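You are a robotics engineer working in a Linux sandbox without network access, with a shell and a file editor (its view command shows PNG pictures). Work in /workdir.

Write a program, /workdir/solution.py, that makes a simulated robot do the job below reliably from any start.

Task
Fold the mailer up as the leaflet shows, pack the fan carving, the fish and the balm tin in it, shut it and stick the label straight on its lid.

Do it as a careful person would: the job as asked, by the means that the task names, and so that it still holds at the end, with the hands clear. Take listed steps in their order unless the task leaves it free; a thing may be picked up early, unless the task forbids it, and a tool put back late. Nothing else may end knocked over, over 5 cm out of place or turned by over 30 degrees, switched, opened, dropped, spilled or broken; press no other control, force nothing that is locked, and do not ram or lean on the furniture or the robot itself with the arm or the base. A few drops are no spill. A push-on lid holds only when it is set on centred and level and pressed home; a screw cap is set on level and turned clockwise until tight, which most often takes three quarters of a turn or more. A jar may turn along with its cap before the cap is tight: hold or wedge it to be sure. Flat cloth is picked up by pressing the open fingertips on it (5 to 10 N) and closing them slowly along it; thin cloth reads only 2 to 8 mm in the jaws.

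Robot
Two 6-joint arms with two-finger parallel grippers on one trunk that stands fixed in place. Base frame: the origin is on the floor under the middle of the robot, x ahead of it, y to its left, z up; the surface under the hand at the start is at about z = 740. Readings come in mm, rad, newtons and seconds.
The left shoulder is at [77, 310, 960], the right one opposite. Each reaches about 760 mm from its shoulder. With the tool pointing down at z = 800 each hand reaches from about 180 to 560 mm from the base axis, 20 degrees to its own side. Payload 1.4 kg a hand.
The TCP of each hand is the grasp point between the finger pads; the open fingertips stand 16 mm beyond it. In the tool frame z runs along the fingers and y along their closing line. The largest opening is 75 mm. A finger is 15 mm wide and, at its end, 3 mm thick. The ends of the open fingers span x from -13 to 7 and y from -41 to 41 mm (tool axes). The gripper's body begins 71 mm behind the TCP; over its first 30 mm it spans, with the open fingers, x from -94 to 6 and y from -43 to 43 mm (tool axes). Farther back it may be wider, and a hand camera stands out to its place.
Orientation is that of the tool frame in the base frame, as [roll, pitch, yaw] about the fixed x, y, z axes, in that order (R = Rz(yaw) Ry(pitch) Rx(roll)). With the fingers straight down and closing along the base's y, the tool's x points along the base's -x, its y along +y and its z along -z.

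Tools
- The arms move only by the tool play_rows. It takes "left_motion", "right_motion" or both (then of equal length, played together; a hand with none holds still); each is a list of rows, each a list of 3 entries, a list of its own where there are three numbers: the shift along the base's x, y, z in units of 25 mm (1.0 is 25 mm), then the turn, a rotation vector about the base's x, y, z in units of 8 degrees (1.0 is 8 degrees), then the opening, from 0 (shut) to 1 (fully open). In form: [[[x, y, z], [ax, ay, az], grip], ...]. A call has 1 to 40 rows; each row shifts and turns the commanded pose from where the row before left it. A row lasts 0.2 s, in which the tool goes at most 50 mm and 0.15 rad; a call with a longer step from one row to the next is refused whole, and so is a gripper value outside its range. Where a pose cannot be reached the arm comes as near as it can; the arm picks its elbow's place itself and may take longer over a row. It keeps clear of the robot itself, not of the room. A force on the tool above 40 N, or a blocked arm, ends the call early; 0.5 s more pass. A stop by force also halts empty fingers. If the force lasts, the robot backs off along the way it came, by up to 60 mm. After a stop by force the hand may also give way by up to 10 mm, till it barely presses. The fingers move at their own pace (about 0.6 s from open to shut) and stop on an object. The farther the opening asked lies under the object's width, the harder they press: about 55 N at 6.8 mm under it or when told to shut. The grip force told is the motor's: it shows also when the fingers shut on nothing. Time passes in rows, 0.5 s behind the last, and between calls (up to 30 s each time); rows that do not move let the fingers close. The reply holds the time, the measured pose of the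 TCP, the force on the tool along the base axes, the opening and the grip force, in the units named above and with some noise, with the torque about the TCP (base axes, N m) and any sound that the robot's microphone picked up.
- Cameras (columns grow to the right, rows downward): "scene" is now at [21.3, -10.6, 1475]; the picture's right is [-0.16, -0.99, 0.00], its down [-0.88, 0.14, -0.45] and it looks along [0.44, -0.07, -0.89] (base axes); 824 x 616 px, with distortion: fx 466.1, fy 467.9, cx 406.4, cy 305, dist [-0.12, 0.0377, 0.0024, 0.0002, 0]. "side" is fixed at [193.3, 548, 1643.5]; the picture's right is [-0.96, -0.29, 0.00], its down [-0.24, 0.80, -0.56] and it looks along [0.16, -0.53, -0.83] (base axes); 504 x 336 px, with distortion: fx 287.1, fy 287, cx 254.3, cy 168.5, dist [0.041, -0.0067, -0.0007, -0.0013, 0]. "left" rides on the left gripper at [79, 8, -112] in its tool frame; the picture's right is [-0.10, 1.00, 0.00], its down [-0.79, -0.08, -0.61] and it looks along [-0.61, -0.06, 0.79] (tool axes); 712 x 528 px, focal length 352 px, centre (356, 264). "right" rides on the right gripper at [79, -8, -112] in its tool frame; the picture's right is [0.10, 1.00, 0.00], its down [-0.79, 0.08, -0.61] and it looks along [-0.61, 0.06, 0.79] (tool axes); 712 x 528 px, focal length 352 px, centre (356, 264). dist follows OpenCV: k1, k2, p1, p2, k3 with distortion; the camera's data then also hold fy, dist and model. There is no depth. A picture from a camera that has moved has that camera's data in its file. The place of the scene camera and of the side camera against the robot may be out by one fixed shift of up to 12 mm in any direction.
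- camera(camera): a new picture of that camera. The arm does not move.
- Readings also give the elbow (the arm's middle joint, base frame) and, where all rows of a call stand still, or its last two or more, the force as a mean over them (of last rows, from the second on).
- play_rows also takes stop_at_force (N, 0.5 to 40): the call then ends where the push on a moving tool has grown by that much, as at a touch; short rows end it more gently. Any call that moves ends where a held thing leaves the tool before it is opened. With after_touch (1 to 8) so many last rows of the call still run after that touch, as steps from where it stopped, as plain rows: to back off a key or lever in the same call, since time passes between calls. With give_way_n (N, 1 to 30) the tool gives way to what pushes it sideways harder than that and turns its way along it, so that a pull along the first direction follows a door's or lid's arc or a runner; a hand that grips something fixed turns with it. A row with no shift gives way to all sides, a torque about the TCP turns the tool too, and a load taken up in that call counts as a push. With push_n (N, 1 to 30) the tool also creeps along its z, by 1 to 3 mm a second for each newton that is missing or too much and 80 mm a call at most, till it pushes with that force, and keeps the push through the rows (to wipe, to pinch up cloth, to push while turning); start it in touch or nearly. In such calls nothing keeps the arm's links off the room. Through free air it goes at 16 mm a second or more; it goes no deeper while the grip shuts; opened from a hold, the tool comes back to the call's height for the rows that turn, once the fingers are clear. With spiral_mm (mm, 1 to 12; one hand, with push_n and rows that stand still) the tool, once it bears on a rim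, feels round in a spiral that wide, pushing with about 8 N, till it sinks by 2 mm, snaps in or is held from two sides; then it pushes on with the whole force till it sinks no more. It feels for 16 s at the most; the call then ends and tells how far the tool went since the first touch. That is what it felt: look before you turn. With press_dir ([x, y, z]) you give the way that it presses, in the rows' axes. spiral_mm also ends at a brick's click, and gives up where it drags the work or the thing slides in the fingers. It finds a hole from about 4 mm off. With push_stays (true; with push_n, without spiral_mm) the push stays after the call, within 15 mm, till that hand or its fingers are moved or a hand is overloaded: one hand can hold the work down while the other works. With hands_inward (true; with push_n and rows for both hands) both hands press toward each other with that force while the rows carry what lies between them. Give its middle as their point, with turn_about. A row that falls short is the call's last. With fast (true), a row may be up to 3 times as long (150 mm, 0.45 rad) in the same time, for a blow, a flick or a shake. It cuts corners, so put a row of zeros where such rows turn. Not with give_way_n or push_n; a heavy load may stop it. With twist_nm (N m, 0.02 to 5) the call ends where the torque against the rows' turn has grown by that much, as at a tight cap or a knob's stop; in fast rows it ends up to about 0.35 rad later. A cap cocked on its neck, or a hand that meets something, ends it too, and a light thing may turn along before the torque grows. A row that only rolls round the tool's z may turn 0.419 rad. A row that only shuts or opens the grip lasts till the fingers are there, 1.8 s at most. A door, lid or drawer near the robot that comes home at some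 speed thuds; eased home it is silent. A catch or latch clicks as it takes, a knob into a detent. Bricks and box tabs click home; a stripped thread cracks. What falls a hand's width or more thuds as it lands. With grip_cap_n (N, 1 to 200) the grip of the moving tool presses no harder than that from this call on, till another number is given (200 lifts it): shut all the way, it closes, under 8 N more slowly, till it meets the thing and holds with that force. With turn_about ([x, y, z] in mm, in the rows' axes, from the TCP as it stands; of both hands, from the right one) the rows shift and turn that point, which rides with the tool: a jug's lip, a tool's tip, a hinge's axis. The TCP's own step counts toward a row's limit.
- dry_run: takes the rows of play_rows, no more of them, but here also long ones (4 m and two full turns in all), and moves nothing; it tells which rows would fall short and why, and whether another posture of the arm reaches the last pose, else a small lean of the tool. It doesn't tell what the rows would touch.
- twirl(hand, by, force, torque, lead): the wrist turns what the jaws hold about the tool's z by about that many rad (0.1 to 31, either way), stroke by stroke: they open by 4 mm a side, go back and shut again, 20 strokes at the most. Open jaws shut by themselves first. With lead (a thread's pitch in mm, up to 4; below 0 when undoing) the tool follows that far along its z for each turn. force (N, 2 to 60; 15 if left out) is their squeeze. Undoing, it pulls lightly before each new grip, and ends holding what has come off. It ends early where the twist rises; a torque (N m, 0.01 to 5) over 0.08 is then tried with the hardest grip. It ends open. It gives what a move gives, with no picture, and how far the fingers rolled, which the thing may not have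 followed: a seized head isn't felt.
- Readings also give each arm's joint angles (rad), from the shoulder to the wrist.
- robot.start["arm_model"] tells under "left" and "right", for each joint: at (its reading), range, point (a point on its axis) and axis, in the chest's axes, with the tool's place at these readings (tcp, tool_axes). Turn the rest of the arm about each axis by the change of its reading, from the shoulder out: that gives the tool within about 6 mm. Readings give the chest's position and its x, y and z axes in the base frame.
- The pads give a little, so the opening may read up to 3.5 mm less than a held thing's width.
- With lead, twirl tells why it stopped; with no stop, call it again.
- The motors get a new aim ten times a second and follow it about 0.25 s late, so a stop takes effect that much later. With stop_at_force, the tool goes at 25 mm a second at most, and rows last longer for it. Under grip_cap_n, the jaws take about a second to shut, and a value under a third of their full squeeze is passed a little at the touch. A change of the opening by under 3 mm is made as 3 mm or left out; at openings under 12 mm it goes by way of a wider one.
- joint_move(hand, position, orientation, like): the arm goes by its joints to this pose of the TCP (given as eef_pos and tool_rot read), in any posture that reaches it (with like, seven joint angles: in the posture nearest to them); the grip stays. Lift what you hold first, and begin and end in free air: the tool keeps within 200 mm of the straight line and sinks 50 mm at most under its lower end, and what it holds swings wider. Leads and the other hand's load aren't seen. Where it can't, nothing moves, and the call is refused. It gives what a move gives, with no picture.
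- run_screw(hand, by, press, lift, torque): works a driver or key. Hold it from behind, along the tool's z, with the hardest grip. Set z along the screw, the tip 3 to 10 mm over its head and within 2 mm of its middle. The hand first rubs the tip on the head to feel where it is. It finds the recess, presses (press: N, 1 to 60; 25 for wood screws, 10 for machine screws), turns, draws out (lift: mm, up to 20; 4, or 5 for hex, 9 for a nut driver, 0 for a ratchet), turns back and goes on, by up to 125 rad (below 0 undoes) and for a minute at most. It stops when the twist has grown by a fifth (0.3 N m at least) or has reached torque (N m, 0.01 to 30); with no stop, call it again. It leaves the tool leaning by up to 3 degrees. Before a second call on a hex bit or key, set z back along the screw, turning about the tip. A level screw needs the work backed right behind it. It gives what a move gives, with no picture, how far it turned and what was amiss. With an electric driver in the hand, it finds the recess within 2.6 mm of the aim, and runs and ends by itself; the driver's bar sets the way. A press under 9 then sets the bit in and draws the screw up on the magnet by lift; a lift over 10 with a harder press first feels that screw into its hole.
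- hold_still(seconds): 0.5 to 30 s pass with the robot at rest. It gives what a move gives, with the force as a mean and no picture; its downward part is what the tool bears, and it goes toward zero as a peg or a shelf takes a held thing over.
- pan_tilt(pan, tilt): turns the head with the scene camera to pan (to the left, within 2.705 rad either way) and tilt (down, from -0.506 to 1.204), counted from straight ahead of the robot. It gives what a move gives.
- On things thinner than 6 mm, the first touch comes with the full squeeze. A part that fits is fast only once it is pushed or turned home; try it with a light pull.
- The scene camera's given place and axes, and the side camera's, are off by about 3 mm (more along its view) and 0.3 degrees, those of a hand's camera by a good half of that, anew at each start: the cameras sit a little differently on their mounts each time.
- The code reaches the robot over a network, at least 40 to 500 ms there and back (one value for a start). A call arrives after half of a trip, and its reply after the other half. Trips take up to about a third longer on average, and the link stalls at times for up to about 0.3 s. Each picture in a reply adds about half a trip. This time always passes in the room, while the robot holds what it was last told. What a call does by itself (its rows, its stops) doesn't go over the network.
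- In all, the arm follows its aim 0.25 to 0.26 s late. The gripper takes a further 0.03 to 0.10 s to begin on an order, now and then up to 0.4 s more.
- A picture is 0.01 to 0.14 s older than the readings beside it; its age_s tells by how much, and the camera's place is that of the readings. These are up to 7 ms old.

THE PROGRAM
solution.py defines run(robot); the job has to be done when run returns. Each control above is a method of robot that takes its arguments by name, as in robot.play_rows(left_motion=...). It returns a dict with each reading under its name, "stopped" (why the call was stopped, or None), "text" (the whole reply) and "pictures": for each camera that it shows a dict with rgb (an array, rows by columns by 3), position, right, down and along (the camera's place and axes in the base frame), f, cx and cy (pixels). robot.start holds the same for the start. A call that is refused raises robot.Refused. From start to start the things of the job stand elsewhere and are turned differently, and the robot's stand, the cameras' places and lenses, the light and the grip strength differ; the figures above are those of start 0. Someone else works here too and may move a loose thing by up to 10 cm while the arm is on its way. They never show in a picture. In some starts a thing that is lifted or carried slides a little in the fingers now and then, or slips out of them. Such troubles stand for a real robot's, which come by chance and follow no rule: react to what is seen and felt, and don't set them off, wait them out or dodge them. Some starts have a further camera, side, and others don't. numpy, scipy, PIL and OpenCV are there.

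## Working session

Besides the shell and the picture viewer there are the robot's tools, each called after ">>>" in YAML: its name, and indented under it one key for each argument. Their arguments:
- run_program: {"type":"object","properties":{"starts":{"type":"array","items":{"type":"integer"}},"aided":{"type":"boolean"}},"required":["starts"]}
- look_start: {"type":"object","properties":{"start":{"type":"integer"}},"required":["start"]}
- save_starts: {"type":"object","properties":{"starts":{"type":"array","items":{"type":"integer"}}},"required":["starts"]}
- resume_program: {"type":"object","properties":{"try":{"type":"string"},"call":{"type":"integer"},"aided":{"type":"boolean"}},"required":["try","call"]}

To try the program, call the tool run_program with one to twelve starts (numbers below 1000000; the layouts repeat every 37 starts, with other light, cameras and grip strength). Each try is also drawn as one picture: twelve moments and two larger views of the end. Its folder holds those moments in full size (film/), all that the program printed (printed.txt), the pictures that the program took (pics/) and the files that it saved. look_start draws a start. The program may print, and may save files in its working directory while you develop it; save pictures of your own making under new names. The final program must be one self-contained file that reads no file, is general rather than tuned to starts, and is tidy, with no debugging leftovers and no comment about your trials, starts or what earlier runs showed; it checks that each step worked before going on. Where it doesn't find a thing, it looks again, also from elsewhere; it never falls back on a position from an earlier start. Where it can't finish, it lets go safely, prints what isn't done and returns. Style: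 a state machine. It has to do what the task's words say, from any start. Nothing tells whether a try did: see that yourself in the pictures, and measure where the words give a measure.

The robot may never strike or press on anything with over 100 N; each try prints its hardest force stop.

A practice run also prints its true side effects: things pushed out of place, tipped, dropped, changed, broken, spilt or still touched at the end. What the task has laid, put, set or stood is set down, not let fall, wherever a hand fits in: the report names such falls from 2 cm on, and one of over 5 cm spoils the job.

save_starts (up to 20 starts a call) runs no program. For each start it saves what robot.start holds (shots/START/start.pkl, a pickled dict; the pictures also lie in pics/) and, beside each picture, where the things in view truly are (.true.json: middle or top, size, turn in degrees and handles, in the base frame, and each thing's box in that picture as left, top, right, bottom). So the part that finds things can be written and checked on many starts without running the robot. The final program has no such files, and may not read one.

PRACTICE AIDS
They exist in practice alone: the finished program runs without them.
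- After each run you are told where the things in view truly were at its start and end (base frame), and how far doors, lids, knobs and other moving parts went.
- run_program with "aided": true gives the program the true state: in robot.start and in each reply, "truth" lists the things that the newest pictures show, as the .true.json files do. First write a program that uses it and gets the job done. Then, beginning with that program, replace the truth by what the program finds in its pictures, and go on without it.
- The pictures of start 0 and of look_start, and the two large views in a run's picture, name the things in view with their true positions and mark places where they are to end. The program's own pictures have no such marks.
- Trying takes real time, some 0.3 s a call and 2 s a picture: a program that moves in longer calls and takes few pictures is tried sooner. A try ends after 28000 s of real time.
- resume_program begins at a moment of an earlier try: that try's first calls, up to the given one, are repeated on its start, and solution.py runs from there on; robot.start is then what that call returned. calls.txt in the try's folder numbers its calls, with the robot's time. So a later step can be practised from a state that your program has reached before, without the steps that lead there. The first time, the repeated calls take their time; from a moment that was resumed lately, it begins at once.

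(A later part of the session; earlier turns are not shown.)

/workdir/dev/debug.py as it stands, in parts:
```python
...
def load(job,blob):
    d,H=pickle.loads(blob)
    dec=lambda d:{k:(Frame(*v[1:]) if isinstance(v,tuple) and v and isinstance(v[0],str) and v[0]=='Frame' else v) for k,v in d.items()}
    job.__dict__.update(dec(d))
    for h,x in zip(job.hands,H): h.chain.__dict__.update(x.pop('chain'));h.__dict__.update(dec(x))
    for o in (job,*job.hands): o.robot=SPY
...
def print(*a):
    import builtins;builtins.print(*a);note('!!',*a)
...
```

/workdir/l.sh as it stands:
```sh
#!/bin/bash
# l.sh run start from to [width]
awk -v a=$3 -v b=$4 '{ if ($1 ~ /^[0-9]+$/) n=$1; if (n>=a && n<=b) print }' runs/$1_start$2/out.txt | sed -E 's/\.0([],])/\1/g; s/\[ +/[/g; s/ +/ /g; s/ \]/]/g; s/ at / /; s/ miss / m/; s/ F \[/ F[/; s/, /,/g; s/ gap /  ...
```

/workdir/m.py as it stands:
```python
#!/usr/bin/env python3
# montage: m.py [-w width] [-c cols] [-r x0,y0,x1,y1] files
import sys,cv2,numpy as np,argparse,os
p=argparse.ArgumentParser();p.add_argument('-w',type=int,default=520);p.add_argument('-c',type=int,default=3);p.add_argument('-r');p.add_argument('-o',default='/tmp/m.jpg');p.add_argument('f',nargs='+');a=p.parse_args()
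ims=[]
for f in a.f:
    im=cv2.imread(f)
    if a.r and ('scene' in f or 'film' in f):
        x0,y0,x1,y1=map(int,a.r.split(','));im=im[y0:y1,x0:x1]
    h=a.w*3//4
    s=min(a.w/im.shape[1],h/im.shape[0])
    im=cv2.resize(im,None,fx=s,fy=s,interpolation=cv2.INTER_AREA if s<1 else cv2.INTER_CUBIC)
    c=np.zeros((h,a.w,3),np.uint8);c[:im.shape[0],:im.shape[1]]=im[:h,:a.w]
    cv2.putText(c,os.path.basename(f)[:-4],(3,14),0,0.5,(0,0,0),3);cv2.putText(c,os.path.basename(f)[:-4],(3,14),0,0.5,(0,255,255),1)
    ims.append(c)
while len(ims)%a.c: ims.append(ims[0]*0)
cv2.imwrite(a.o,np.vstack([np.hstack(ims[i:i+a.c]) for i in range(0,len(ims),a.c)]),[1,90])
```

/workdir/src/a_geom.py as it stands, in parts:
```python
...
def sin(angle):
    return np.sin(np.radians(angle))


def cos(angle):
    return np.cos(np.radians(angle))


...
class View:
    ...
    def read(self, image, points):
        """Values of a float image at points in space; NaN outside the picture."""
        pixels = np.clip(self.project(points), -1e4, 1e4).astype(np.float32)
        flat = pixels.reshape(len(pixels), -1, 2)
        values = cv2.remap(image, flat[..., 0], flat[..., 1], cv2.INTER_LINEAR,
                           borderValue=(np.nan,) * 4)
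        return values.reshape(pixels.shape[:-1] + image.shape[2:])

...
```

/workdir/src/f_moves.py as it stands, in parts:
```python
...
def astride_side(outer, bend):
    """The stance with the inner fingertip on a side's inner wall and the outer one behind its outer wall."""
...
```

```bash
cd /workdir && cat > ss.py <<'E'
#!/usr/bin/env python3
import sys,re,glob
for d in sorted(glob.glob(f'runs/{sys.argv[1]}_*')):
    tr=[];n=0
    for l in open(d+'/out.txt'):
        m=re.match(r'(\d+) feel_edge (.) t\d+ at \[(.*?)\] miss \[(.*?)\] F \[(.*?)\] p(\S+) gap (\S+) \| \[(.*?)\] (\S+) (\S+) ?(.*)',l)
        if m: tr.append(m)
        f=re.match(r'\d+ FIT (\w+) (.*?)=(\d+)/(-?\d+)',l)
        if f and tr:
            if f[2]=='inner' or int(f[4])<70:
                n+=1
                s=tr[0][2].upper();P=[[float(x) for x in m[3].split()] for m in tr];F=[[float(x) for x in m[5].split()] for m in tr]
                if n<7: print(d[14:],tr[0][1],s,f[2][:5],'u%.0f'%P[0][0],'xy',tr[0][8].replace('.0','')[:-5],' '.join('w%.1fz%.1fF%.0f,%.0f'%(p[1],p[2],abs(q[1]),q[2]) for p,q in list(zip(P,F))[:1]+list(zip(P,F))[1:][-2:]),len(P),*re.findall(s+r'[ito]=\S+',tr[-1][11]),'->',f[4])
            tr=[]
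E
chmod +x ss.py; ./ss.py 082; ./l.sh 082 23 270 290 150 | tail -12
```

```text
0 95 R inner u-21 xy 294, -123 w259.4z20.2F1,2 w251.1z0.5F7,-0 w251.3z0.9F8,-2 6 -> -1
0 129 R inner u-22 xy 294, -124 w260.2z20.2F1,2 w251.1z0.8F8,-3 w251.0z2.1F8,-4 6 Ro=1 Rt=-1 -> 38
0 233 L inner u-37 xy 295, -125 w261.0z19.1F1,3 w249.7z-1.3F11,6 w249.7z-0.7F5,-2 3 -> 28
12 135 R inner u-47 xy 341, -64 w258.8z20.5F0,2 w249.7z0.1F7,-2 w249.5z1.1F6,-3 6 Rt=1 -> 33
12 240 L inner u-46 xy 342, -64 w259.8z18.9F0,2 w246.1z-0.0F9,1 w245.9z1.1F7,-3 3 Lt=1 -> 31
12 438 R inner u-44 xy 325, -81 w259.9z16.8F1,2 w245.1z-0.0F4,4 w244.8z0.3F4,0 6 Ri=19 Rt=-2 -> 27
17 127 R inner u-45 xy 328, -66 w259.9z19.4F0,1 w250.1z-1.7F6,-1 w249.9z-1.2F6,-3 5 -> 30
17 232 L inner u-46 xy 329, -67 w260.8z21.2F1,2 w247.5z-1.1F6,-2 w247.6z-1.0F5,-3 4 -> 30
19 232 R inner u-48 xy 299, 36 w261.3z19.8F0,2 w250.7z-0.1F9,-3 w251.1z0.5F7,-4 5 -> 29
19 335 L inner u-31 xy 300, 36 w258.6z22.2F1,3 w251.0z-0.8F7,-3 w250.5z0.1F6,-2 5 -> 31
20 92 R inner u-45 xy 320, -172 w259.9z19.4F1,1 w250.3z0.3F6,1 w250.3z0.7F7,-2 6 -> 37
20 199 L inner u-46 xy 321, -173 w260.7z20.0F1,2 w250.7z-2.4F6,8 w250.5z-1.8F6,2 3 -> -1
20 228 L inner u-45 xy 321, -172 w260.5z19.3F0,2 w251.9z-1.7F13,2 w251.5z-1.1F6,-3 3 Li=-1 Lo=1 Lt=-1 -> 4
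20 255 L inner u-44 xy 321, -172 w259.2z20.6F0,3 w251.5z-2.0F12,6 w251.5z-1.3F5,-2 3 Li=4 Lt=-2 -> 32
21 163 R inner u-33 xy 294, -17 w259.8z20.4F1,2 w250.3z-1.0F7,-2 w250.3z-0.3F7,-4 5 -> 32
21 267 L inner u-39 xy 294, -17 w260.2z21.3F0,2 w249.1z-1.2F6,2 w248.8z-0.9F5,-2 4 -> 32
23 96 R inner u-47 xy 305, -23 w258.2z19.5F1,2 w249.4z0.1F6,-3 w249.6z1.2F8,-3 6 -> -1
23 127 R inner u-47 xy 305, -24 w257.7z20.5F1,2 w250.2z-0.1F5,-1 w250.2z1.2F9,-1 5 Ro=1 Rt=-1 -> -0
23 156 R inner u-45 xy 305, -24 w258.1z19.3F1,1 w249.8z0.0F7,-3 w249.7z1.1F8,-2 5 Ro=1 Rt=-1 -> -0
23 185 R inner u-46 xy 306, -25 w258.5z19.3F0,2 w249.9z0.1F5,-2 w249.8z1.2F6,-4 6 Ro=1 Rt=-1 -> -0
23 216 R inner u-47 xy 306, -25 w258.1z19.3F1,3 w249.8z0.0F6,-2 w250.0z1.2F8,-3 5 Ro=1 Rt=-1 -> 1
23 245 R inner u-46 xy 306, -26 w259.0z18.9F1,2 w249.9z0.3F6,1 w250.1z0.9F6,-3 4 Ri=1 Rt=-1 -> 1
26 125 R inner u-46 xy 354, -114 w258.4z19.8F1,1 w254.5z-0.5F8,8 w252.3z0.6F8,1 3 Rt=1 -> 30
26 220 L inner u-45 xy 354, -114 w259.4z20.5F1,2 w249.3z-3.3F10,3 w248.9z-2.4F7,-3 3 -> 29
3 92 R inner u-46 xy 340, -167 w259.4z20.5F1,2 w250.5z0.2F7,0 w250.5z0.9F8,-2 7 -> -1
3 125 R inner u-46 xy 340, -167 w260.7z20.5F1,2 w251.5z0.4F6,0 w251.6z1.0F7,-3 7 -> 2
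3 158 R inner u-45 xy 340, -167 w258.8z20.4F0,2 w251.1z0.9F8,-2 w251.0z1.8F8,-3 7 Ri=3 Rt=-1 -> 35
3 265 L inner u-46 xy 341, -168 w262.6z20.4F0,2 w250.5z-0.5F11,4 w250.8z0.4F4,-0 3 -> -1
3 290 L inner u-44 xy 341, -167 w260.9z21.6F0,2 w251.2z-0.9F11,7 w251.0z0.0F9,1 3 Li=-1 Lo=1 Lt=-1 -> -0
3 317 L inner u-46 xy 341, -167 w261.2z21.7F0,2 w250.7z0.4F12,1 2 Lo=1 Lt=-1 -> -0
31 133 R inner u-47 xy 348, -116 w259.1z19.4F0,2 w249.2z0.9F6,-2 w249.2z1.1F7,-2 5 -> 34
31 230 L inner u-47 xy 348, -116 w261.7z19.6F1,3 w249.9z-1.8F11,4 w249.7z-1.0F4,-2 3 -> 31
8 94 R inner u-30 xy 290, -20 w260.0z20.2F0,2 w251.2z-1.8F7,-1 w251.0z-1.6F7,-3 4 -> 34
8 198 L inner u-38 xy 292, -21 w260.2z19.5F0,2 w248.6z-0.1F7,-4 w248.6z0.9F6,-5 5 -> 30
281 recover* r t244 [299.3 448.4 180.4] m[-0.7 -1.6 0.4] F[-4.7 2.9 -0.6] p-0 g75.2 | [306,-26,741] -93.0 0 Ri=1 Rt=-2
282 FIT left outer=0/0?; left inner=0/-0; right outer=0/0; right inner=0/1; back=0/0?; front=0/0?;
283 LOC 315 -21 -3 moved [-0.3 -0.2] err [0.2 0.5 0.3] [46] 
283 FIT left outer=0/0?; left inner=0/-0; right outer=0/0; right inner=0/1; back=0/0?; front=0/0?;
== saved 283 -> square_blank t244
== saved 283 -> crease_flaps t244
285 crease_flaps* r t251 [1.1 198.5 111.3] m[1.1 -1.5 1.3] F[-0.6 -0.6 2.9] p-0 g0.0 | [306,-26,741] -93.0 0 Ri=1 Rt=-2
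287 crease_flaps* l t255 [-21.3 54.5 79.6] m[-6.3 6.5 -10.4] F[1.1 -0.8 1.6] p0 g74.4 | [306,-26,741] -93.0 0 Ri=1 Rt=-2
 STOP 289 stopped in row 9 (left hand): the force on the tool passed its limit 54 N (the readings are from after the stop); the commanded pose is now 
289 press_down l t258 [-23.3 57.2 4.2] m[-8.3 9.2 -85.8] F[1.5 -1.5 4.] p-0 g74.4 | [306,-26,741] -93.0 0 Ri=1 Rt=-2
!! Setback in crease_flaps: stopped in row 9 (left hand): the force on the tool passed its limit 54 N (the readings are from after the stop); the comm
== saved 289 -> recover t258
```

```bash
cd /workdir; cat > eh.py <<'E'
#!/usr/bin/env python3
import pickle,sys,numpy as np
run,st,a,b,side=sys.argv[1:6]
L=pickle.load(open(f'runs/{run}_start{st}/log.pkl','rb'))
for n,k,r in L:
    if int(a)<=n<=int(b) and k=='play_rows':
        T={t['name']:t for t in r['truth']}
        o,t,i=[T.get(f'mailer {side} {p}',{}).get('now',np.nan) for p in('outer wall','wall top','inner wall')]
        s=lambda a:np.sin(np.radians(a))
        print(n,'%.1f %.1f %.1f h%.1f e%.1f z%.1f'%(o,t,i,73*s(o),73*s(o)+7*s(o+t)+75*s(o+t+i),r[side+'_eef_pos'][2]),end=' | ')
print()
E
chmod +x eh.py; ./eh.py 082 23 102 114 right;./eh.py 082 23 133 143 right; ./eh.py 082 3 98 112 right; ./eh.py 082 3 271 277 left; ./eh.py 082 3 296 304 left;echo ok; ./eh.py 082 12 141 153 right; ./eh.py 082 17 133 143 right;  ./eh.py 082 8 98 108 right; ./eh.py 082 31 139 149 right;./eh.py 082 21 169 179 right; python3 - <<'E'
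import pickle,glob,numpy as np
np.set_printoptions(precision=1,suppress=True)
for s in (0,3,8,12,17,19,20,21,23,26,31):
    f=sorted(glob.glob(f'runs/082_start{s}/state_*.pkl'),key=lambda f:int(f.split('_')[-1][:-4]))[2]
    d,H=pickle.load(open(f,'rb'))
    print(s,*[(h['chain']['offsets'],h['chain']['tip']) for h in H][0],'|',*[(h['chain']['offsets'],h['chain']['tip']) for h in H][1])
E
```

```text
102 0.0 -0.0 -0.0 h0.0 e0.0 z759.8 | 104 0.0 -0.0 -0.0 h0.0 e0.0 z759.6 | 106 0.0 -0.0 -0.0 h0.0 e0.0 z759.9 | 108 0.0 -0.0 -0.0 h0.0 e0.0 z760.4 | 110 0.0 -0.0 -0.0 h0.0 e0.0 z760.6 | 112 0.4 -0.0 -0.0 h0.5 e1.1 z761.7 | 114 0.7 -0.8 -0.7 h0.9 e-0.2 z830.1 | 
133 0.7 -0.7 -0.7 h0.9 e-0.0 z759.9 | 135 0.5 -0.6 -0.4 h0.6 e-0.0 z759.7 | 137 0.5 -0.6 -0.4 h0.6 e-0.0 z760.4 | 139 0.5 -0.6 -0.4 h0.6 e-0.0 z760.4 | 141 0.9 -0.6 -0.4 h1.1 e1.1 z761.7 | 143 0.7 -1.0 -0.4 h0.9 e-0.1 z829.4 | 
98 0.0 -0.0 -0.0 h0.0 e0.0 z759.0 | 100 -0.0 -0.0 -0.0 h-0.0 e-0.0 z758.2 | 102 0.0 -0.0 -0.0 h0.0 e0.0 z759.0 | 104 0.0 -0.0 -0.0 h0.0 e0.0 z759.3 | 106 0.0 -0.0 -0.0 h0.0 e0.0 z759.5 | 108 0.0 -0.0 -0.0 h0.0 e0.0 z759.5 | 110 0.1 -0.0 -0.0 h0.1 e0.3 z760.2 | 112 0.8 -0.8 -0.8 h1.0 e-0.0 z831.4 | 
271 0.0 -0.0 -0.0 h0.0 e0.0 z759.3 | 273 0.0 -0.0 -0.0 h0.0 e0.0 z759.8 | 275 0.0 -0.0 -0.0 h0.0 e0.0 z760.7 | 277 0.7 -0.7 -0.7 h0.9 e-0.0 z828.7 | 
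296 0.7 -0.7 -0.7 h0.9 e-0.0 z758.7 | 298 0.7 -0.7 -0.6 h0.9 e0.1 z758.7 | 300 0.7 -0.7 -0.6 h0.9 e0.1 z759.3 | 302 0.7 -0.7 -0.6 h0.9 e0.1 z760.2 | 304 0.5 -0.6 -0.5 h0.6 e-0.2 z826.6 | 
ok
141 0.0 0.8 0.0 h0.0 e1.1 z759.0 | 143 0.0 0.8 0.0 h0.0 e1.1 z758.1 | 145 0.0 0.7 0.0 h0.0 e1.0 z759.7 | 147 0.0 0.7 0.0 h0.0 e1.0 z759.7 | 149 0.0 0.7 0.0 h0.0 e1.0 z759.9 | 151 0.4 0.7 0.0 h0.5 e2.1 z760.9 | 153 0.4 13.8 69.5 h0.5 e76.8 z831.4 | 
133 0.0 0.7 0.0 h0.0 e1.0 z757.8 | 135 0.0 0.7 0.0 h0.0 e1.0 z757.6 | 137 -0.0 0.3 0.0 h-0.0 e0.4 z756.4 | 139 0.0 0.3 0.0 h0.0 e0.4 z758.2 | 141 0.0 0.3 0.0 h0.0 e0.4 z758.5 | 143 0.0 0.3 0.0 h0.0 e0.4 z759.0 | 
98 0.0 -0.0 -0.0 h0.0 e0.0 z759.0 | 100 0.0 -0.0 -0.0 h0.0 e0.0 z757.7 | 102 0.0 -0.0 -0.0 h0.0 e0.0 z757.3 | 104 0.0 -0.0 -0.0 h0.0 e0.0 z757.5 | 106 0.0 -0.0 -0.0 h0.0 e0.0 z758.1 | 108 0.0 -0.0 -0.0 h0.0 e0.0 z758.3 | 
139 0.1 0.1 0.0 h0.1 e0.4 z756.5 | 141 0.1 0.1 0.0 h0.1 e0.4 z757.7 | 143 0.2 0.1 0.0 h0.3 e0.7 z758.4 | 145 0.3 0.1 0.0 h0.4 e1.0 z758.6 | 147 2.4 11.9 72.1 h3.1 e79.6 z830.4 | 149 10.8 8.2 59.3 h13.7 e89.4 z843.3 | 
169 0.0 0.3 0.0 h0.0 e0.4 z758.6 | 171 0.0 0.3 0.0 h0.0 e0.4 z758.6 | 173 -0.0 0.0 0.0 h-0.0 e0.0 z757.6 | 175 -0.0 0.0 0.0 h-0.0 e0.0 z758.9 | 177 0.0 0.0 0.0 h0.0 e0.0 z759.6 | 179 0.3 0.0 0.0 h0.4 e0.8 z760.4 | 
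0 [-0.8 -0.2  1.2 -0.7  1.7  1.4] [-2.4  1.8 15.6] | [-1.  -0.1  1.2  1.9  0.9  5.2] [-0.3 -1.6 19.2]
3 [ 1.   0.1  1.3  0.7 -1.   2.6] [-1.9 -1.2 16. ] | [ 0.2 -0.4  1.3 -4.3 -0.5  1.3] [-2.  -1.2 17.4]
8 [-0.5 -0.7  1.9 -2.2  2.5 -1. ] [-1.5 -1.7 17.7] | [-0.2 -1.4  2.3 -2.  -0.4  1.7] [-2.6 -0.7 15.6]
12 [ 0.4  0.5 -0.1 -0.8 -1.  -1.7] [-2.  -1.7 12.4] | [ 0.2 -1.1  2.5 -5.3 -1.8 -0.2] [-1.8 -2.1 15.3]
17 [ 0.5 -0.3  0.9 -2.8  0.9  1.6] [-1.3 -0.6 16.4] | [ 0.8 -1.3  1.3 -0.  -0.5 -0.2] [-3.  -1.1 17.3]
19 [ 0.1 -0.2  1.3 -0.1  1.   1.7] [-2.   1.1 19.1] | [ 0.7 -0.7  2.1 -2.8 -1.4  3.1] [-1.6 -1.8 17.7]
20 [-0.5 -0.5  1.1  0.4  2.   0.6] [-3.2 -1.  16.6] | [-1.1 -0.2  0.9 -1.7  2.   0.5] [ 0.4 -0.7 18.1]
21 [ 0.4 -0.1  1.4  3.  -0.9  1.7] [-1.5 -0.4 19.4] | [-0.  -0.5  1.2 -3.  -0.4 -1.5] [-1.5 -0.7 16.5]
23 [-0.5 -0.8  2.2 -6.1  2.   1.8] [-1.5  0.8 19.3] | [-0.2  0.3  0.3 -6.1  0.6 -0.1] [-0.6  0.9 14.3]
26 [ 0.  -1.2  1.4 -2.5  2.1  4. ] [-3.3  0.3 15.5] | [ 0.5 -1.2  1.9 -3.2  0.1 -3.4] [-2.7 -1.9 19.9]
31 [ 1.   0.4  0.3  3.7 -1.2  0.6] [-1.6 -1.3 16.4] | [-0.2 -0.1  1.6 -0.4  0.4  0.4] [-0.3 -0.5 16.4]
```

```bash
cd /workdir && f(){ ./l.sh 082 $1 $2 $3 260 | sed -E 's/ [LR](be|fe|i|o|t)=[-0-9]+//g; s/ t[0-9]+ / /; s/\.[0-9]//g' | cut -c1-130; }; f 20 678 753; f 8 644 654
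```

```text
679 hold_side* l [-25 92 115] m[-0 -2 0] F[-1. 0 0] p18 g33 | [359,-114,741] -90 0 B=90 F=90 L=1
681 hold_side l [-27 96 40] m[-2 1 -1] F[0 0 2.] p18 g33 | [359,-114,741] -90 0 B=90 F=90 L=1
683 hold_side l [-27 94 40] m[-2 -0 -1] F[-2 4 1] p18 g8 | [359,-113,742] -89 0 B=90 F=90 L=1
685 slide_box* l [-26 94 40] m[-1 -0 -1] F[1 -4 -1] p18 g8 | [362,-49,742] -91 0 B=90 F=90 L=1
687 leave_side l [-26 94 40] m[-1 -0 -1] F[2 -4 -2.] p18 g25 | [362,-49,741] -91 0 B=90 F=90 L=1
689 leave_side l [-51 190 123] m[-1 0 -1] F[2 -2 -1] p18 g25 | [362,-49,741] -91 0 F=90 L=1
690 LOC 353 -48 -1 moved [1. -3] err [-0 0 -0] [47] 
692 hold_lid* l [18 211. 162] m[-1 1. -2] F[-4 -3 1] p-3 g49 | [362,-49,741] -91 0 L=1
694 hold_lid l [60 69 148] m[-2 -0 -1] F[-0 0 2] p-3 g49 | [362,-49,741] -91 0 B=90 F=90 L=1
696 hold_lid l [60 69 148.] m[-3 -0 -2.] F[1 2. 3.] p-3 g2 | [363,-49,742] -91 0 B=90 F=90
698 crease_lid l [61 68 147] m[-2 -1 -2] F[-3 0 2] p-3 g2 | [364,-49,742] -91 0 B=90 F=90
699 LOC 355 -50 -1 moved [2 -1] err [0 -0 -0] [44] 
701 start_tuck* r [37 172 278] m[-2 2 -1] F[1. 0 -3] p7 g50 | [364,-49,741] -91 0 B=90
703 start_tuck r [61 15. 231] m[-2 -0. -0] F[-5 -2 -3] p1 g50 | [364,-49,741] -91 0 B=90
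705 start_tuck r [66 15. 232.] m[3 -0. -0] F[5. 0 4] p3 g2 | [363,-49,742] -91 0 B=90 T=2
707 start_tuck r [24 17 211] m[0 2 2] F[1 0 2] p72 g2 | [363,-50,742] -91 1 B=90 L=1 T=71
709 start_tuck r [38 16 227] m[0 1 0] F[-2. -1 0.] p40 g2 | [362,-50,742] -92 0 B=90 T=39
711 start_tuck r [36 15 226] m[-1 0 0] F[-3 -1 -1] p39 g30 | [361,-50,742] -92 0 B=90 T=36
713 start_tuck r [15 15 270] m[-0 0 1] F[0 -0 -2] p40 g30 | [361,-50,742] -92 0 B=90 T=36
714 LOC 352 -50 -2 moved [-3. -0] err [0 0 -0] [39] 
716 fold_tuck* r [29 172. 278] m[-0 2. -1] F[-3 1 -2] p5 g12 | [361,-50,742] -91 0 B=90 T=36
718 fold_tuck r [48 6 240] m[-1 1 -2] F[3 -1 0.] p2 g34 | [361,-50,742] -91 0 B=90 T=36
720 fold_tuck r [23. 6 221.] m[2 1 -1] F[6 1 2] p3 g63 | [361,-50,742] -92 0 B=90 T=62
722 fold_tuck r [15 6 184] m[3 1 -2] F[1 0 4] p4 g70 | [361,-50,741] -92 0 B=90 T=102
724 fold_tuck r [15 8 159] m[-8. 3 -1] F[-0 -0 4] p1 g60 | [361,-50,742] -91 0 B=90 T=124
726 crease_lid r [15 8 159] m[-7 3 -2] F[-0 -0 4] p1 g60 | [362,-50,742] -91 0 B=90 T=124
728 leave_tuck r [13 193 237] m[-1 3 -2] F[2 -0 -0] p9 g30 | [363,-50,741] -91 0 B=90 T=59
729 LOC 355 -52 -1 moved [2 -2.] err [0 -1 0] [38] 
729 FIT tuck=56/59;
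731 fold_wing* r [-3 211 148] m[-3 1 -1] F[-1 1 1] p8 g6 | [363,-50,741] -91 0 B=90 T=59
733 fold_wing r [82 127 127] m[-3 3. -2] F[5. -2 -1] p3 g6 | [363,-50,742] -91 0 T=59
 NEAR 735 right card 8 step 18/21 finger tuck
735 fold_wing r [50. 56 125] m[-0 4 -4] F[-5 -1 1] p5 g13 | [362,-49,742] -91 0 B=90 L=-1 Rw=159 T=59
737 fold_wing r [59 56 126] m[-1 4 -3] F[-5 0 0] p5 g6 | [361,-49,742] -92 0 B=90 L=-1 Rw=172 T=59
739 crease_lid r [58 56 125] m[-2 4 -4] F[-0 -1 6] p4 g6 | [361,-49,742] -92 0 B=90 L=-1 Rw=172 T=59
741 crease_lid l [61 70 146] m[-1 0 -3] F[-0 0 0] p-3 g30 | [361,-49,741] -92 0 B=90 L=-1 Rw=172 T=59
743 crease_lid l [65 190 162] m[1 0 -2] F[-5 -2 0] p-2 g30 | [361,-48,741] -92 0 B=90 L=-1 Rw=172 T=59
744 LOC 353 -48 -2 moved [-1 4] err [1 0 -0] [43] 
746 fold_wing* l [-2 211. 147] m[-2 1. -2] F[4. 1 -0] p-6 g6 | [361,-48,741] -92 0 B=90 L=-1 Rw=172 T=59
748 fold_wing l [84. 124 128] m[-2 -0 -1] F[3 1. -1] p-6 g6 | [361,-48,741] -92 0 B=90 L=-1 Rw=172 T=59
750 fold_wing l [57 54 128] m[6 2 -1] F[-2 5 1] p0 g14 | [354,-54,741] -87 0 Lw=12 L=1 Rw=172 T=59
 NEAR 752 left card 8 step 0/5 finger left wing
752 fold_wing l [64 52 129] m[3 0 -0] F[-4 0 1] p-2 g0 | [354,-53,741] -87 0 Lw=20 Rw=172 T=59
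645 start_tuck r [16. 15 269] m[-0. 0 0.] F[2 1 -1] p39 g30 | [353,21,741] -90 0 B=90 T=35
646 LOC 355 17 -0 moved [0 0] err [-1 -1 -0] [44] 
648 fold_tuck* r [30 171 278] m[0 1 -1] F[-4 0 -2] p1 g12 | [353,21,741] -90 0 B=90 T=35
650 fold_tuck r [49 6 239] m[-0 1 -3.] F[7 3. 2] p1 g34 | [353,21,741] -90 0 B=90 T=35
652 fold_tuck r [23 5 219] m[2 0 -3] F[6 2 3.] p2 g63 | [352,21,741] -90 0 B=90 T=62
654 fold_tuck r [15 5 186] m[3 0 -0] F[0 0 4] p2 g70 | [352,21,741] -90 0 B=90 T=100
```

```bash
cd /workdir && cat > an.py <<'E'
#!/usr/bin/env python3
import pickle,sys
run,st,a,b,tol=sys.argv[1:6];names=sys.argv[6:]
L=pickle.load(open(f'runs/{run}_start{st}/log.pkl','rb'))
for x in names:
    last=None;print(st,x,end=': ')
    for n,k,r in L:
        if int(a)<=n<=int(b) and k!='loc':
            for t in r.get('truth') or []:
                if t['name']=='mailer '+x and (last is None or abs(last-t['now'])>float(tol)): print('%d:%.0f'%(n,t['now']),end=' ');last=t['now']
    print()
E
chmod +x an.py; for s in 20 21 8; do ./an.py 082 $s 460 770 1.2 "left wall top" "right wall top" "left lid wing" "tuck flap"; done; ./an.py 082 17 430 480 1 "left wall top";  ./an.py 082 19 600 630 1 "right wall top"; ./an.py 082 26 410 630 1 "left wall top"; ./l.sh 082 8 655 656; ./m.py -w 800 -c 2 -r 250,130,600,400 runs/082_start20/c744_scene.png runs/082_start20/c771_scene.png
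```

```text
20 left wall top: 461:83 492:82 535:80 548:79 718:78 
20 right wall top: 461:-0 486:2 490:-1 492:2 499:6 501:9 503:32 509:56 511:58 513:67 515:70 519:76 521:80 
20 left lid wing: 461:0 750:12 752:20 756:10 758:8 
20 tuck flap: 537:-0 705:2 707:71 709:39 711:36 720:62 722:102 724:124 728:59 
21 left wall top: 461:56 463:58 465:66 467:68 470:77 473:80 475:91 518:89 561:87 742:86 
21 right wall top: 461:-0 503:3 507:0 509:2 516:8 520:34 524:35 526:56 528:58 530:67 532:70 534:80 
21 left lid wing: 479:0 757:160 759:172 763:101 
21 tuck flap: 550:-0 714:70 716:38 718:35 727:63 729:100 731:125 735:70 
8 left wall top: 461:80 475:78 488:77 619:76 
8 right wall top: 461:80 
8 left lid wing: 471:0 680:2 
8 tuck flap: 477:-0 639:70 641:38 643:35 652:62 654:100 656:112 658:120 662:121 664:100 666:72 698:85 700:75 702:72 704:69 706:67 712:56 
17 left wall top: 430:71 432:76 434:80 443:82 471:84 473:86 477:88 479:90 
19 right wall top: 600:80 604:84 606:86 608:87 628:86 
26 left wall top: 410:73 412:75 414:77 416:80 452:79 483:76 496:75 
656 fold_tuck r t804 [10. 0.6 168.2] m[-13.4 -4.4 6.5] F[-3.4 -1.3 10.6] p-3 g60.5 | [353,21,745] -90.0 3 B=90 Lbe=90 Li=104 Lo=90 Lt=76 L=5 Rt=80 T=112
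!! Setback in crease_lid: the tuck flap does not fold
== saved 656 -> recover t804
```

View /tmp/m.jpg

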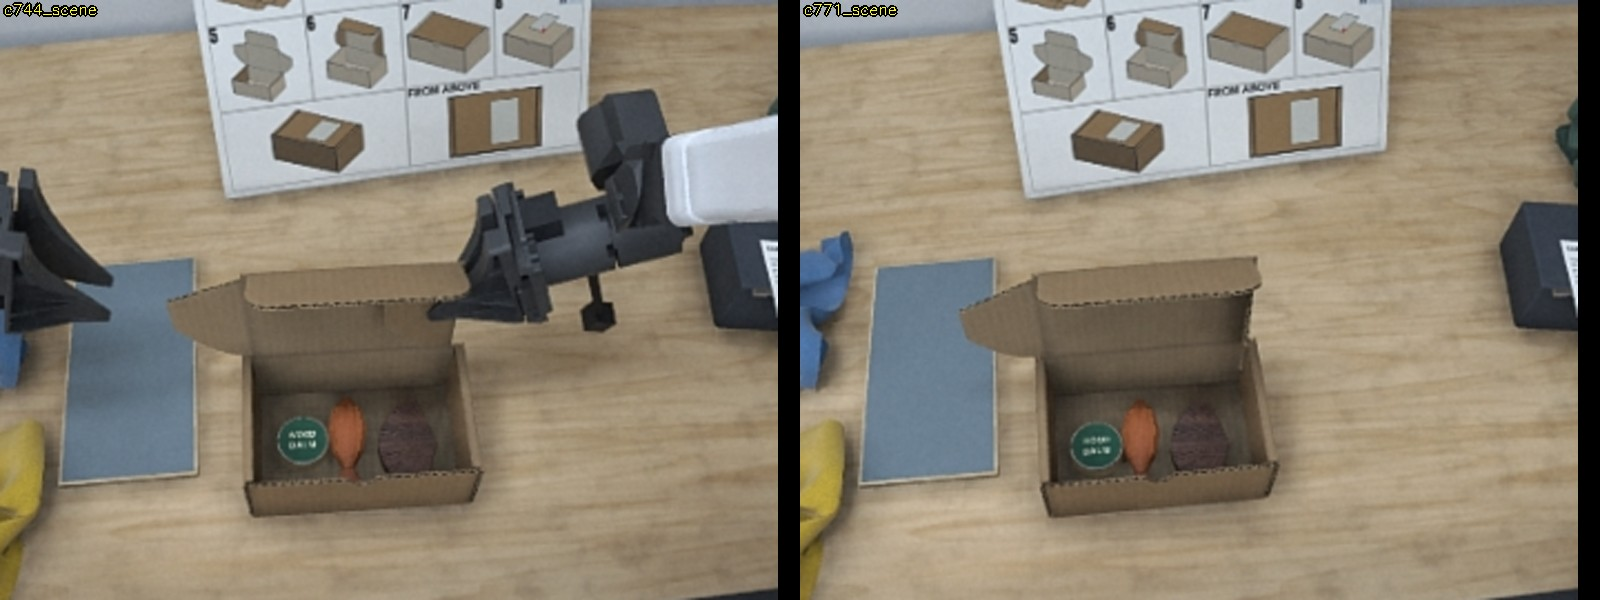

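```bash
cd /workdir && cat > lk2.py <<'E'
#!/usr/bin/env python3
import pickle,sys,numpy as np
run,st,a,b,side=sys.argv[1:6]
L=pickle.load(open(f'runs/{run}_start{st}/log.pkl','rb'));print(st,side,end=': ')
for n,k,r in L:
    if int(a)<=n<=int(b) and k=='play_rows':
        T={t['name']:t for t in r['truth']}
        o,t,i=[T.get(f'mailer {side} {p}',{}).get('now',np.nan) for p in('outer wall','wall top','inner wall')]
        s=lambda a:np.sin(np.radians(a));c=lambda a:np.cos(np.radians(a))
        print('%d o%.1f w%.1f z%.1f g%.1f/%.0f F%.0f'%(n,o,98.2+73.1*c(o)+6.9*c(o+t)+75*c(o+t+i),1.4+73.1*s(o)+6.9*s(o+t)+75*s(o+t+i),r[side+'_finger_gap'],r[side+'_finger_force'],r[side+'_wrist_force'][2]),'C'*('heard' in r),end='|')
print()
E
chmod +x lk2.py; ./lk2.py 082 3 544 562 left; ./lk2.py 082 20 437 457 left; ./lk2.py 082 31 416 430 left; ./lk2.py 082 17 424 445 left;./lk2.py 082 8 384 400 left; ./lk2.py 082 19 590 608 right; ./lk2.py 082 26 463 473 right; ./lk2.py 082 21 460 477 left
```

```text
3 left: 544 o90.5 w91.6 z3.4 g8.1/47 F-1 |546 o90.4 w90.5 z3.2 g9.5/5 F1 |548 o90.3 w91.7 z2.7 g9.0/3 F25 |550 o90.2 w91.8 z2.6 g9.0/3 F27 |552 o90.2 w91.8 z2.5 g9.0/2 F27 |554 o90.1 w91.7 z2.4 g9.0/3 F29 |556 o90.1 w91.8 z2.1 g9.2/3 F29 |558 o90.0 w91.8 z2.0 g9.0/4 F33 |560 o90.0 w91.8 z2.0 g9.0/3 F36 |562 o90.0 w91.7 z1.9 g9.2/3 F16 |
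20 left: 437 o90.4 w91.7 z3.3 g8.2/48 F2 |439 o90.4 w90.8 z3.1 g9.6/6 F2 |441 o90.3 w91.8 z2.8 g9.1/4 F22 |443 o90.2 w91.7 z2.5 g9.1/4 F26 |445 o90.0 w91.7 z1.9 g9.1/4 F28 |447 o89.9 w91.7 z1.4 g9.4/5 F26 |449 o89.8 w91.7 z1.0 g9.4/5 F26 |451 o89.7 w91.8 z0.7 g9.4/4 F28 |453 o89.7 w91.8 z0.5 g9.4/5 F32 |455 o89.7 w91.9 z0.4 g9.4/5 F34 |457 o89.7 w91.7 z0.3 g9.4/6 F12 |
31 left: 416 o90.4 w90.4 z3.2 g9.5/6 F2 |418 o90.3 w91.7 z2.8 g9.0/4 F26 |420 o90.2 w91.8 z2.6 g9.2/4 F26 |422 o90.1 w91.8 z2.2 g9.2/4 F26 |424 o90.0 w91.8 z2.1 g9.2/4 F27 |428 o89.9 w91.8 z0.6 g9.4/5 F19 C|430 o90.0 w91.8 z0.5 g9.7/6 F12 |
17 left: 424 o90.4 w91.7 z3.4 g8.0/55 F-0 |426 o90.4 w90.5 z3.2 g9.6/6 F-0 |428 o90.2 w91.7 z2.5 g9.0/2 F23 |430 o90.0 w91.7 z1.7 g9.3/4 F26 |432 o89.8 w91.8 z1.2 g9.3/4 F26 |434 o89.7 w91.7 z0.7 g9.3/4 F26 |436 o89.7 w91.7 z0.7 g9.3/4 F26 |438 o89.7 w91.7 z0.7 g9.3/4 F26 |440 o89.7 w91.8 z0.7 g9.3/4 F32 |443 o89.7 w91.6 z0.5 g9.3/5 F25 |445 o89.7 w91.8 z0.5 g9.6/6 F8 |
8 left: 384 o90.4 w91.7 z3.3 g8.2/58 F-3 |386 o90.4 w90.9 z3.1 g9.4/6 F-1 |388 o90.2 w91.7 z2.4 g9.1/4 F26 |390 o90.0 w91.8 z2.0 g9.1/5 F26 |392 o89.9 w91.7 z1.6 g9.1/4 F26 |394 o89.8 w91.7 z1.0 g9.1/5 F25 |396 o89.8 w91.7 z0.8 g9.1/5 F25 |398 o89.8 w91.8 z0.6 g9.4/5 F28 C|400 o89.7 w91.8 z0.6 g9.4/5 F14 |
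19 right: 590 o90.4 w91.8 z3.3 g8.1/59 F-2 |592 o90.4 w91.3 z3.1 g9.2/6 F-3 |594 o90.0 w91.8 z1.8 g9.2/5 F27 |596 o89.9 w91.7 z1.4 g9.2/6 F28 |598 o89.7 w91.8 z0.7 g9.4/6 F27 |600 o89.7 w91.8 z0.7 g9.4/6 F28 |602 o89.7 w91.8 z0.6 g9.4/6 F31 |604 o89.7 w91.7 z0.3 g9.4/6 F32 |606 o89.7 w91.8 z0.0 g9.4/6 F36 |608 o89.7 w91.7 z-0.1 g9.4/6 F17 |
26 right: 463 o90.4 w74.3 z7.9 g22.0/7 F3 |465 o90.4 w91.7 z3.3 g8.4/52 F1 |467 o90.4 w90.8 z3.1 g9.6/6 F1 |469 o89.8 w91.8 z0.7 g9.6/5 F29 C|471 o89.7 w91.8 z0.6 g9.6/5 F28 |473 o89.7 w91.7 z0.2 g23.6/0 F27 |
21 left: 461 o90.4 w91.8 z3.3 g8.2/55 F1 |463 o90.4 w90.8 z3.1 g9.5/6 F-0 |465 o90.1 w91.8 z2.3 g9.2/4 F26 |467 o90.0 w91.8 z2.1 g9.2/4 F26 |470 o90.1 w91.7 z1.0 g9.5/5 F17 |473 o89.9 w91.8 z0.7 g9.5/5 F17 C|475 o89.9 w91.8 z-0.6 g9.5/6 F23 |477 o89.6 w90.5 z-0.5 g24.1/0 F15 |
```

```bash
cd /workdir && python3 - <<'E'
import pickle,numpy as np
for st,ns in ((8,(652,654,656,658)),(20,(722,724)),(21,(729,731))):
    L=pickle.load(open(f'runs/082_start{st}/log.pkl','rb'))
    for n,k,r in L:
        if n in ns and k=='play_rows':
            T={t['name']:t for t in r['truth']};t=T['mailer tuck flap']
            print(st,n,t['pivot'],t['axis'],t['now'],'box',T['mailer']['centre'],T['mailer']['foot_top_z'],'L',np.round(r['left_eef_pos']),r['left_wrist_force'],'R',np.round(r['right_eef_pos']),r['right_finger_force'],r['right_moment'])
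E
for a in "26 452" "26 483" "26 496" "8 475" "8 488" "8 619" "20 535" "20 548"; do set -- $a; grep "^$2 " runs/082_start$1/out.txt | cut -c1-50 | head -1; done | paste - - -; ./l.sh 082 8 626 631 90
```

```text
8 652 [415.0, 20.0, 934.0] [-0.01, -1.0, 0.0] 62.5 box [352.0, 21.0, 741.0] [740.0, 743.0] L [417. 104. 906.] [0.3, 1.4, 3.2] R [406.   2. 976.] 0.1 [0.01, 0.08, 0.06]
8 654 [414.0, 20.0, 934.0] [-0.01, -1.0, 0.0] 100.1 box [352.0, 21.0, 741.0] [740.0, 743.0] L [417. 104. 906.] [-1.0, 2.3, 3.3] R [402.   2. 943.] 0.1 [0.01, 0.13, 0.07]
8 656 [416.0, 20.0, 934.0] [-0.01, -1.0, 0.0] 111.5 box [353.0, 21.0, 745.0] [740.0, 750.0] L [419. 104. 906.] [-0.3, 0.9, 0.6] R [393.   8. 922.] 2.4 [-0.06, 0.3, 0.03]
8 658 [416.0, 19.0, 934.0] [0.01, -1.0, 0.0] 120.1 box [360.0, 19.0, 742.0] [740.0, 743.0] L [416. 106. 902.] [-3.5, -0.1, 1.4] R [397.   3. 915.] 0.4 [-0.02, 0.17, 0.01]
20 722 [423.0, -52.0, 934.0] [-0.03, -1.0, 0.0] 101.7 box [361.0, -50.0, 741.0] [740.0, 743.0] L [424.  36. 906.] [-1.1, 1.1, 3.6] R [408. -69. 940.] 0.0 [0.06, 0.15, 0.06]
20 724 [424.0, -52.0, 934.0] [-0.03, -1.0, 0.0] 124.0 box [361.0, -50.0, 742.0] [740.0, 743.0] L [424.  36. 906.] [0.0, -0.1, 1.4] R [403. -70. 913.] 0.0 [-0.05, 0.13, 0.0]
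21 729 [413.0, 14.0, 934.0] [0.0, -1.0, 0.0] 100.2 box [351.0, 15.0, 741.0] [740.0, 743.0] L [408.  98. 906.] [-0.2, 0.7, 2.0] R [400.  -7. 941.] 0.1 [0.01, 0.15, 0.06]
21 731 [413.0, 14.0, 934.0] [0.0, -1.0, 0.0] 125.0 box [351.0, 15.0, 742.0] [740.0, 743.0] L [409.  98. 906.] [-0.1, 0.9, 1.4] R [395.  -8. 913.] 0.5 [-0.05, 0.12, 0.01]
452 lift_side r t466 at [-14.4 104.1 122.9] miss [	483 leave_side l t502 at [-23.4  95.1  40.3] miss 	496 leave_side l t513 at [-21.9  94.4  41.2] miss 
475 leave_side l t586 at [-26.6  97.4  41.7] miss 	488 leave_side l t600 at [-25.4  95.6  42. ] miss 	619 leave_side l t753 at [-25.6  94.2  40.8] miss 
535 leave_side l t688 at [-26.3  97.   41.2] miss 	548 leave_side l t702 at [-26.5  96.1  42.6] miss 	
626 hold_lid l t765 [60.1 69.7 148.4] m[-3.4 -0.3 -1.6] F[5.1 2.1 -2.] p-2 g49.7 | [349,20
628 hold_lid l t767 [63.8 69. 151.4] m[0.3 -1. 1.4] F[-0.6 -0.5 0.8] p-0 g2.2 | [351,20,74
630 crease_lid l t768 [62.8 68.3 151.2] m[-0.7 -1.7 1.2] F[2.8 1.7 4.3] p-1 g2.2 | [351,20
631 LOC 354 17 -0 moved [3. -0.2] err [0.6 -1. -0.1] [45] 
```

```bash
cd /workdir && cat > f.sh <<'E'
#!/bin/bash
# f.sh run start from to [drop-regex] [width]
./l.sh $1 $2 $3 $4 300 | sed -E "s/ (${5:-XX})=[-0-9]+//g; s/ t[0-9]+ / /; /SEE/! s/\.[0-9]?//g" | cut -c1-${6:-135}
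E
chmod +x f.sh; ./f.sh 082 3 564 586 "R[a-z]+"; python3 - <<'E'
exec(''.join(open(f'/workdir/src/{n}.py').read() for n in 'a_geom b_arm c_flat d_box e_sight f_moves'.split()))
for p in ((54,114),(65,105),(75,95),(88,85),(88,120)): print(p,{k:round(float(v)) for k,v in astride_side(*p).items()})
E
```

```text
564 lock_side l [7 81 20] m[2 -13 2] F[0 -1 12] p42 g59 | [368,-143,743] -89 2 F=91 Lbe=90 Lfe=90 Li=83 Lo=88 Lt=67
566 lock_side l [6 93 111] m[1 -1 1] F[-0 -0 -2] p31 g59 | [367,-143,743] -88 2 Lbe=90 Lfe=90 Li=76 Lo=52 Lt=39
568 leave_side l [6 93 111] m[1 -1 1] F[-0 0 -2] p30 g26 | [367,-143,743] -88 2 Lbe=90 Lfe=90 Li=76 Lo=52 Lt=39
570 leave_side l [-49 187 125] m[0 -2 0] F[2 -3 0] p18 g26 | [367,-143,743] -88 2 B=88 F=91 Li=76 Lt=39
571 FIT left outer=54/52?; left inner=114/76 BADFIT;
572 LOC 372 -138 2 moved [1 0] err [0 -1 -0] [43] 
574 roll_side* l [-1 103 154] m[2 -0 -0] F[3 -3 -0] p24 g63 | [367,-143,743] -88 2 B=88 Li=76 Lt=39
576 roll_side l [8 53 86] m[3 2 -1] F[-1 4 3] p42 g64 | [368,-148,742] -90 0 Lbe=100 Lfe=105 Li=87 Lo=27 Lt=52
578 roll_side l [8 66 35] m[3 -1 3] F[-0 0 4] p43 g34 | [368,-148,742] -90 0 F=92 Lbe=101 Lfe=102 Li=105 Lo=24 Lt=58
580 lock_side l [8 84 27] m[3 -5 2] F[0 -3 -1] p42 g22 | [368,-148,742] -90 0 Lbe=100 Lfe=101 Li=109 Lo=25 Lt=60
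582 lock_side l [8 91 27] m[3 -3 2] F[1 -4 0] p43 g2 | [368,-147,742] -89 0 Lbe=92 Lfe=92 Li=109 Lo=17 Lt=59
584 lock_side l [8 90 26] m[3 -4 1] F[1 -5 -1] p43 g59 | [368,-147,742] -89 0 Lbe=93 Lfe=93 Li=112 Lo=17 Lt=60
586 lock_side l [11 90 111] m[6 -4 1] F[0 0 -2] p31 g59 | [368,-147,742] -89 0 B=86 Lbe=93 Lfe=93 Li=76
(54, 114) {'w': 90, 'z': 80, 'finger': 1, 'u': -3, 'roll': 38, 'pitch': 18, 'gap': 64}
(65, 105) {'w': 77, 'z': 85, 'finger': 1, 'u': 1, 'roll': 34, 'pitch': 26, 'gap': 66}
(75, 95) {'w': 66, 'z': 89, 'finger': 1, 'u': 5, 'roll': 32, 'pitch': 32, 'gap': 66}
(88, 85) {'w': 51, 'z': 88, 'finger': 1, 'u': 5, 'roll': 28, 'pitch': 38, 'gap': 64}
(88, 120) {'w': 49, 'z': 57, 'finger': 1, 'u': 5, 'roll': 3, 'pitch': 42, 'gap': 61}
```

```bash
cd /workdir && cat dev/data.py dev/v1.py dev/off.py dev/fake.py; python3 -c "
import cv2,numpy as np;print(cv2.Rodrigues(np.array([np.nan,np.nan,np.nan]))[0])"
```

```text
import glob,pickle,os,sys,time
exec(''.join(open(f).read() for f in sorted(glob.glob('/workdir/src/*.py'))))
np.set_printoptions(precision=1,suppress=True,linewidth=200)
def note(*a):pass
def records(d):
    log=pickle.load(open(d+'/log.pkl','rb'));cams={n:r['cam'] for n,k,r in log if k=='camera'}
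    for n,k,r in log:
        if k=='loc':
            r=dict(r,n=n,dir=d,cams={});m=n
            while m in cams and (m==n or cams[m]['name']!='scene'): r['cams'][cams[m]['name']]=(m,cams[m]);m+=1
            r['first']=min(cams.items(),key=lambda c:c[0]);yield r
def picture(d,m,c): return dict(c,rgb=cv2.imread(f"{d}/c{m:03d}_{c['name']}.png")[:,:,::-1].copy())
def view_of(r,name='scene'):
    v=View(picture(r['dir'],*(r['first'] if name=='first' else r['cams'][name])))
    if name in('scene','first'): v.place,v.axes=r['scene_pose']
    else:
        h=r['hands'][name=='right'];ch=Chain(1 if name=='left' else -1);ch.__dict__.update(h['chain']);tcp,ax=ch.true_tcp(h['joints'])
        v.place,v.axes=tcp+ax@h['axes'].T@(v.place-h['tcp']),ax@h['axes'].T@v.axes
    return v
def sheet(ims,cols,f='/tmp/m.jpg'):
    h=max(i.shape[0] for i in ims);w=max(i.shape[1] for i in ims);rows=-(-len(ims)//cols);S=np.zeros((rows*h,cols*w,3),np.uint8)
    for k,i in enumerate(ims): S[k//cols*h:k//cols*h+i.shape[0],k%cols*w:k%cols*w+i.shape[1]]=i
    cv2.imwrite(f,S[:,:,::-1],[1,88])
def crop(v,box,half=150,size=360,text='',pts=()):
    c=v.project(box.world([40,0,40]));s=size/2/half;M=np.array([[s,0,size/2-s*c[0]],[0,s,size/2-s*c[1]]])
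    im=cv2.warpAffine(v.rgb,M,(size,size),flags=cv2.INTER_CUBIC)
    for P,col in pts:
        for p in v.project(P)@M[:,:2].T+M[:,2]: cv2.circle(im,tuple(int(x) for x in np.rint(p*4)),3,col,-1,cv2.LINE_AA,2)
    cv2.putText(im,text,(2,12),0,0.4,(255,255,0),1);return im
exec(open('/workdir/dev/data.py').read())
cv2.setNumThreads(1)
rng=np.random.default_rng(0);out={}
_s=Edges.search
def se(s,*a):
    r=_s(s,*a);SH.append(r);return r
Edges.search=se
def nominal(A):
    N={}
    for n,a in A.items():
        k=n.split()[-1]
        N[n]=0 if a<12 else {'ear':90,'top':80 if a>60 else 0,'inner':100 if a>85 else 30}.get(k,a+rng.uniform(-3,3))
    return N
for d in sys.argv[1:]:
    for r in records(d):
        t=time.time();v=view_of(r);T=Frame(*r['box']);A=nominal({n:r['all'].get(n,0) for n in PANELS});SH=[]
        b=T.moved(*rng.uniform(-1,1,3)*([45,30,12] if r['tag'] in('drag','ears','pack','shut') else [10,10,3]));E=Edges(v,b)
        try: E.locate(A)
        except Failed: pass
        b=E.frame
        out.setdefault(r['tag'][:9],[]).append([*T.local(b.origin)[:2],b.yaw-T.yaw,SH[-1]*100,SH[2]*100*(len(SH)>3),time.time()-t])
for k,e in out.items():
    e=np.array(e);print('%-10s'%k,len(e),'mean',e[:,:3].mean(0),'maxabs',np.abs(e[:,:3]).max(0),'min share',e[:,3].min().round(),'far',(e[:,4]>0).sum(),e[:,4].max().round(),'t',e[:,5].max().round(1))
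import glob
exec(''.join(open(f).read() for f in sorted(glob.glob('/workdir/src/*.py'))))
np.set_printoptions(precision=0,suppress=True,linewidth=200)
import pickle
st=pickle.load(open('/workdir/shots/0/start.pkl','rb'))
L,R=[Hand(None,n,st) for n in ('left','right')]
def tr(h,fr,**s):
    s={**Hand.PLAIN,**s};j=h.joints_at(fr,s)
    axes=(fr.axes@turn([0,0,-h.side*s['heading']])@turn([-h.side*s['roll'],0,0])@turn([0,-s['pitch'],0])@DOWN)
    return round(float(np.linalg.norm(turn_of(h.chain.true_tcp(j)[1]@axes.T)))),j
# dry offline run of the moves with an ideal arm and an ideal eye, to catch coding errors and see clearances
import glob,pickle,sys
exec(''.join(open(f).read() for f in sorted(glob.glob('/workdir/src/*.py'))))
np.set_printoptions(precision=0,suppress=True,linewidth=200)
st=pickle.load(open('/workdir/shots/0/start.pkl','rb'))
class Rb: start=st;Refused=KeyError
rows=0;worst={}
def caller():
    f=sys._getframe(2)
    while f.f_code.co_name in('go','park','pinch','sweep','fly','carry','step','<listcomp>','reaches'): f=f.f_back
    return f.f_code.co_name
_ja=Hand.joints_at
def ja(h,fr,s):
    j=_ja(h,fr,s);axes=(fr.axes@turn([0,0,-h.side*s['heading']])@turn([-h.side*s['roll'],0,0])@turn([0,-s['pitch'],0])@DOWN)
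    k=caller(),h.name[0];worst[k]=max(worst.get(k,0),np.linalg.norm(turn_of(h.chain.true_tcp(j)[1]@axes.T)));return j
Hand.joints_at=ja
def play(h,steps,other=(),**o):
    global rows
    plans={x:s for x,s in((h,steps),(h.other,other)) if s};rows+=len(rows_for(plans,0)[h.name+'_motion'])+5
    for x,s in plans.items(): x.joints=s[-1][0];x.gap=s[-1][1] or 8;x.tcp,x.axes=x.chain.links(x.joints)[2:];x.clicks=1
Hand.play=play;Hand.can_play=lambda *a:True;Hand.look=lambda h:None
def touch_down(h,height=0,reach=9): h.go(z=height);return height
def pinch(h,w,a=0,b=0,**c): h.go(gap=0,**c)
_pick,_lay=pick,lay
def pick(h,n,*a):
    try:_pick(h,n,*a)
    except Failed:pass
def lay(h,n,*a):
    g=GOODS[n];GOODS[n]=(8,*g[1:]);_lay(h,n,*a)
class E: view=None
Bench.locate=lambda s,*h:E;Bench.measure=lambda s,*a,**k:None;Bench.scene=lambda s:None
see_thing=lambda v,n,near,g,reach,s:near if reach<300 else None
Bench.seek=lambda s,h,n,*a:Frame(520 if n!='label' else 460,s.lane+325*h.side)
for x,y in((300,-170),(345,30),(320,-70)):
    job=Job(Rb);job.box=Frame(x,y,7);job.lane=y;job.park();s=job.square_blank;rows=0;worst={}
    while s: s=s()
    print(x,y,rows*0.2,{k:round(v) for k,v in worst.items() if v>2})
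for p in[(20,30),(30,30),(50,42),(70,52),(88,62),(88,85),(88,100),(89,125),(89,155),(45,85)]: print(p,{k:round(float(v)) for k,v in astride_side(*p).items()})
[[nan nan nan]
 [nan nan nan]
 [nan nan nan]]
```

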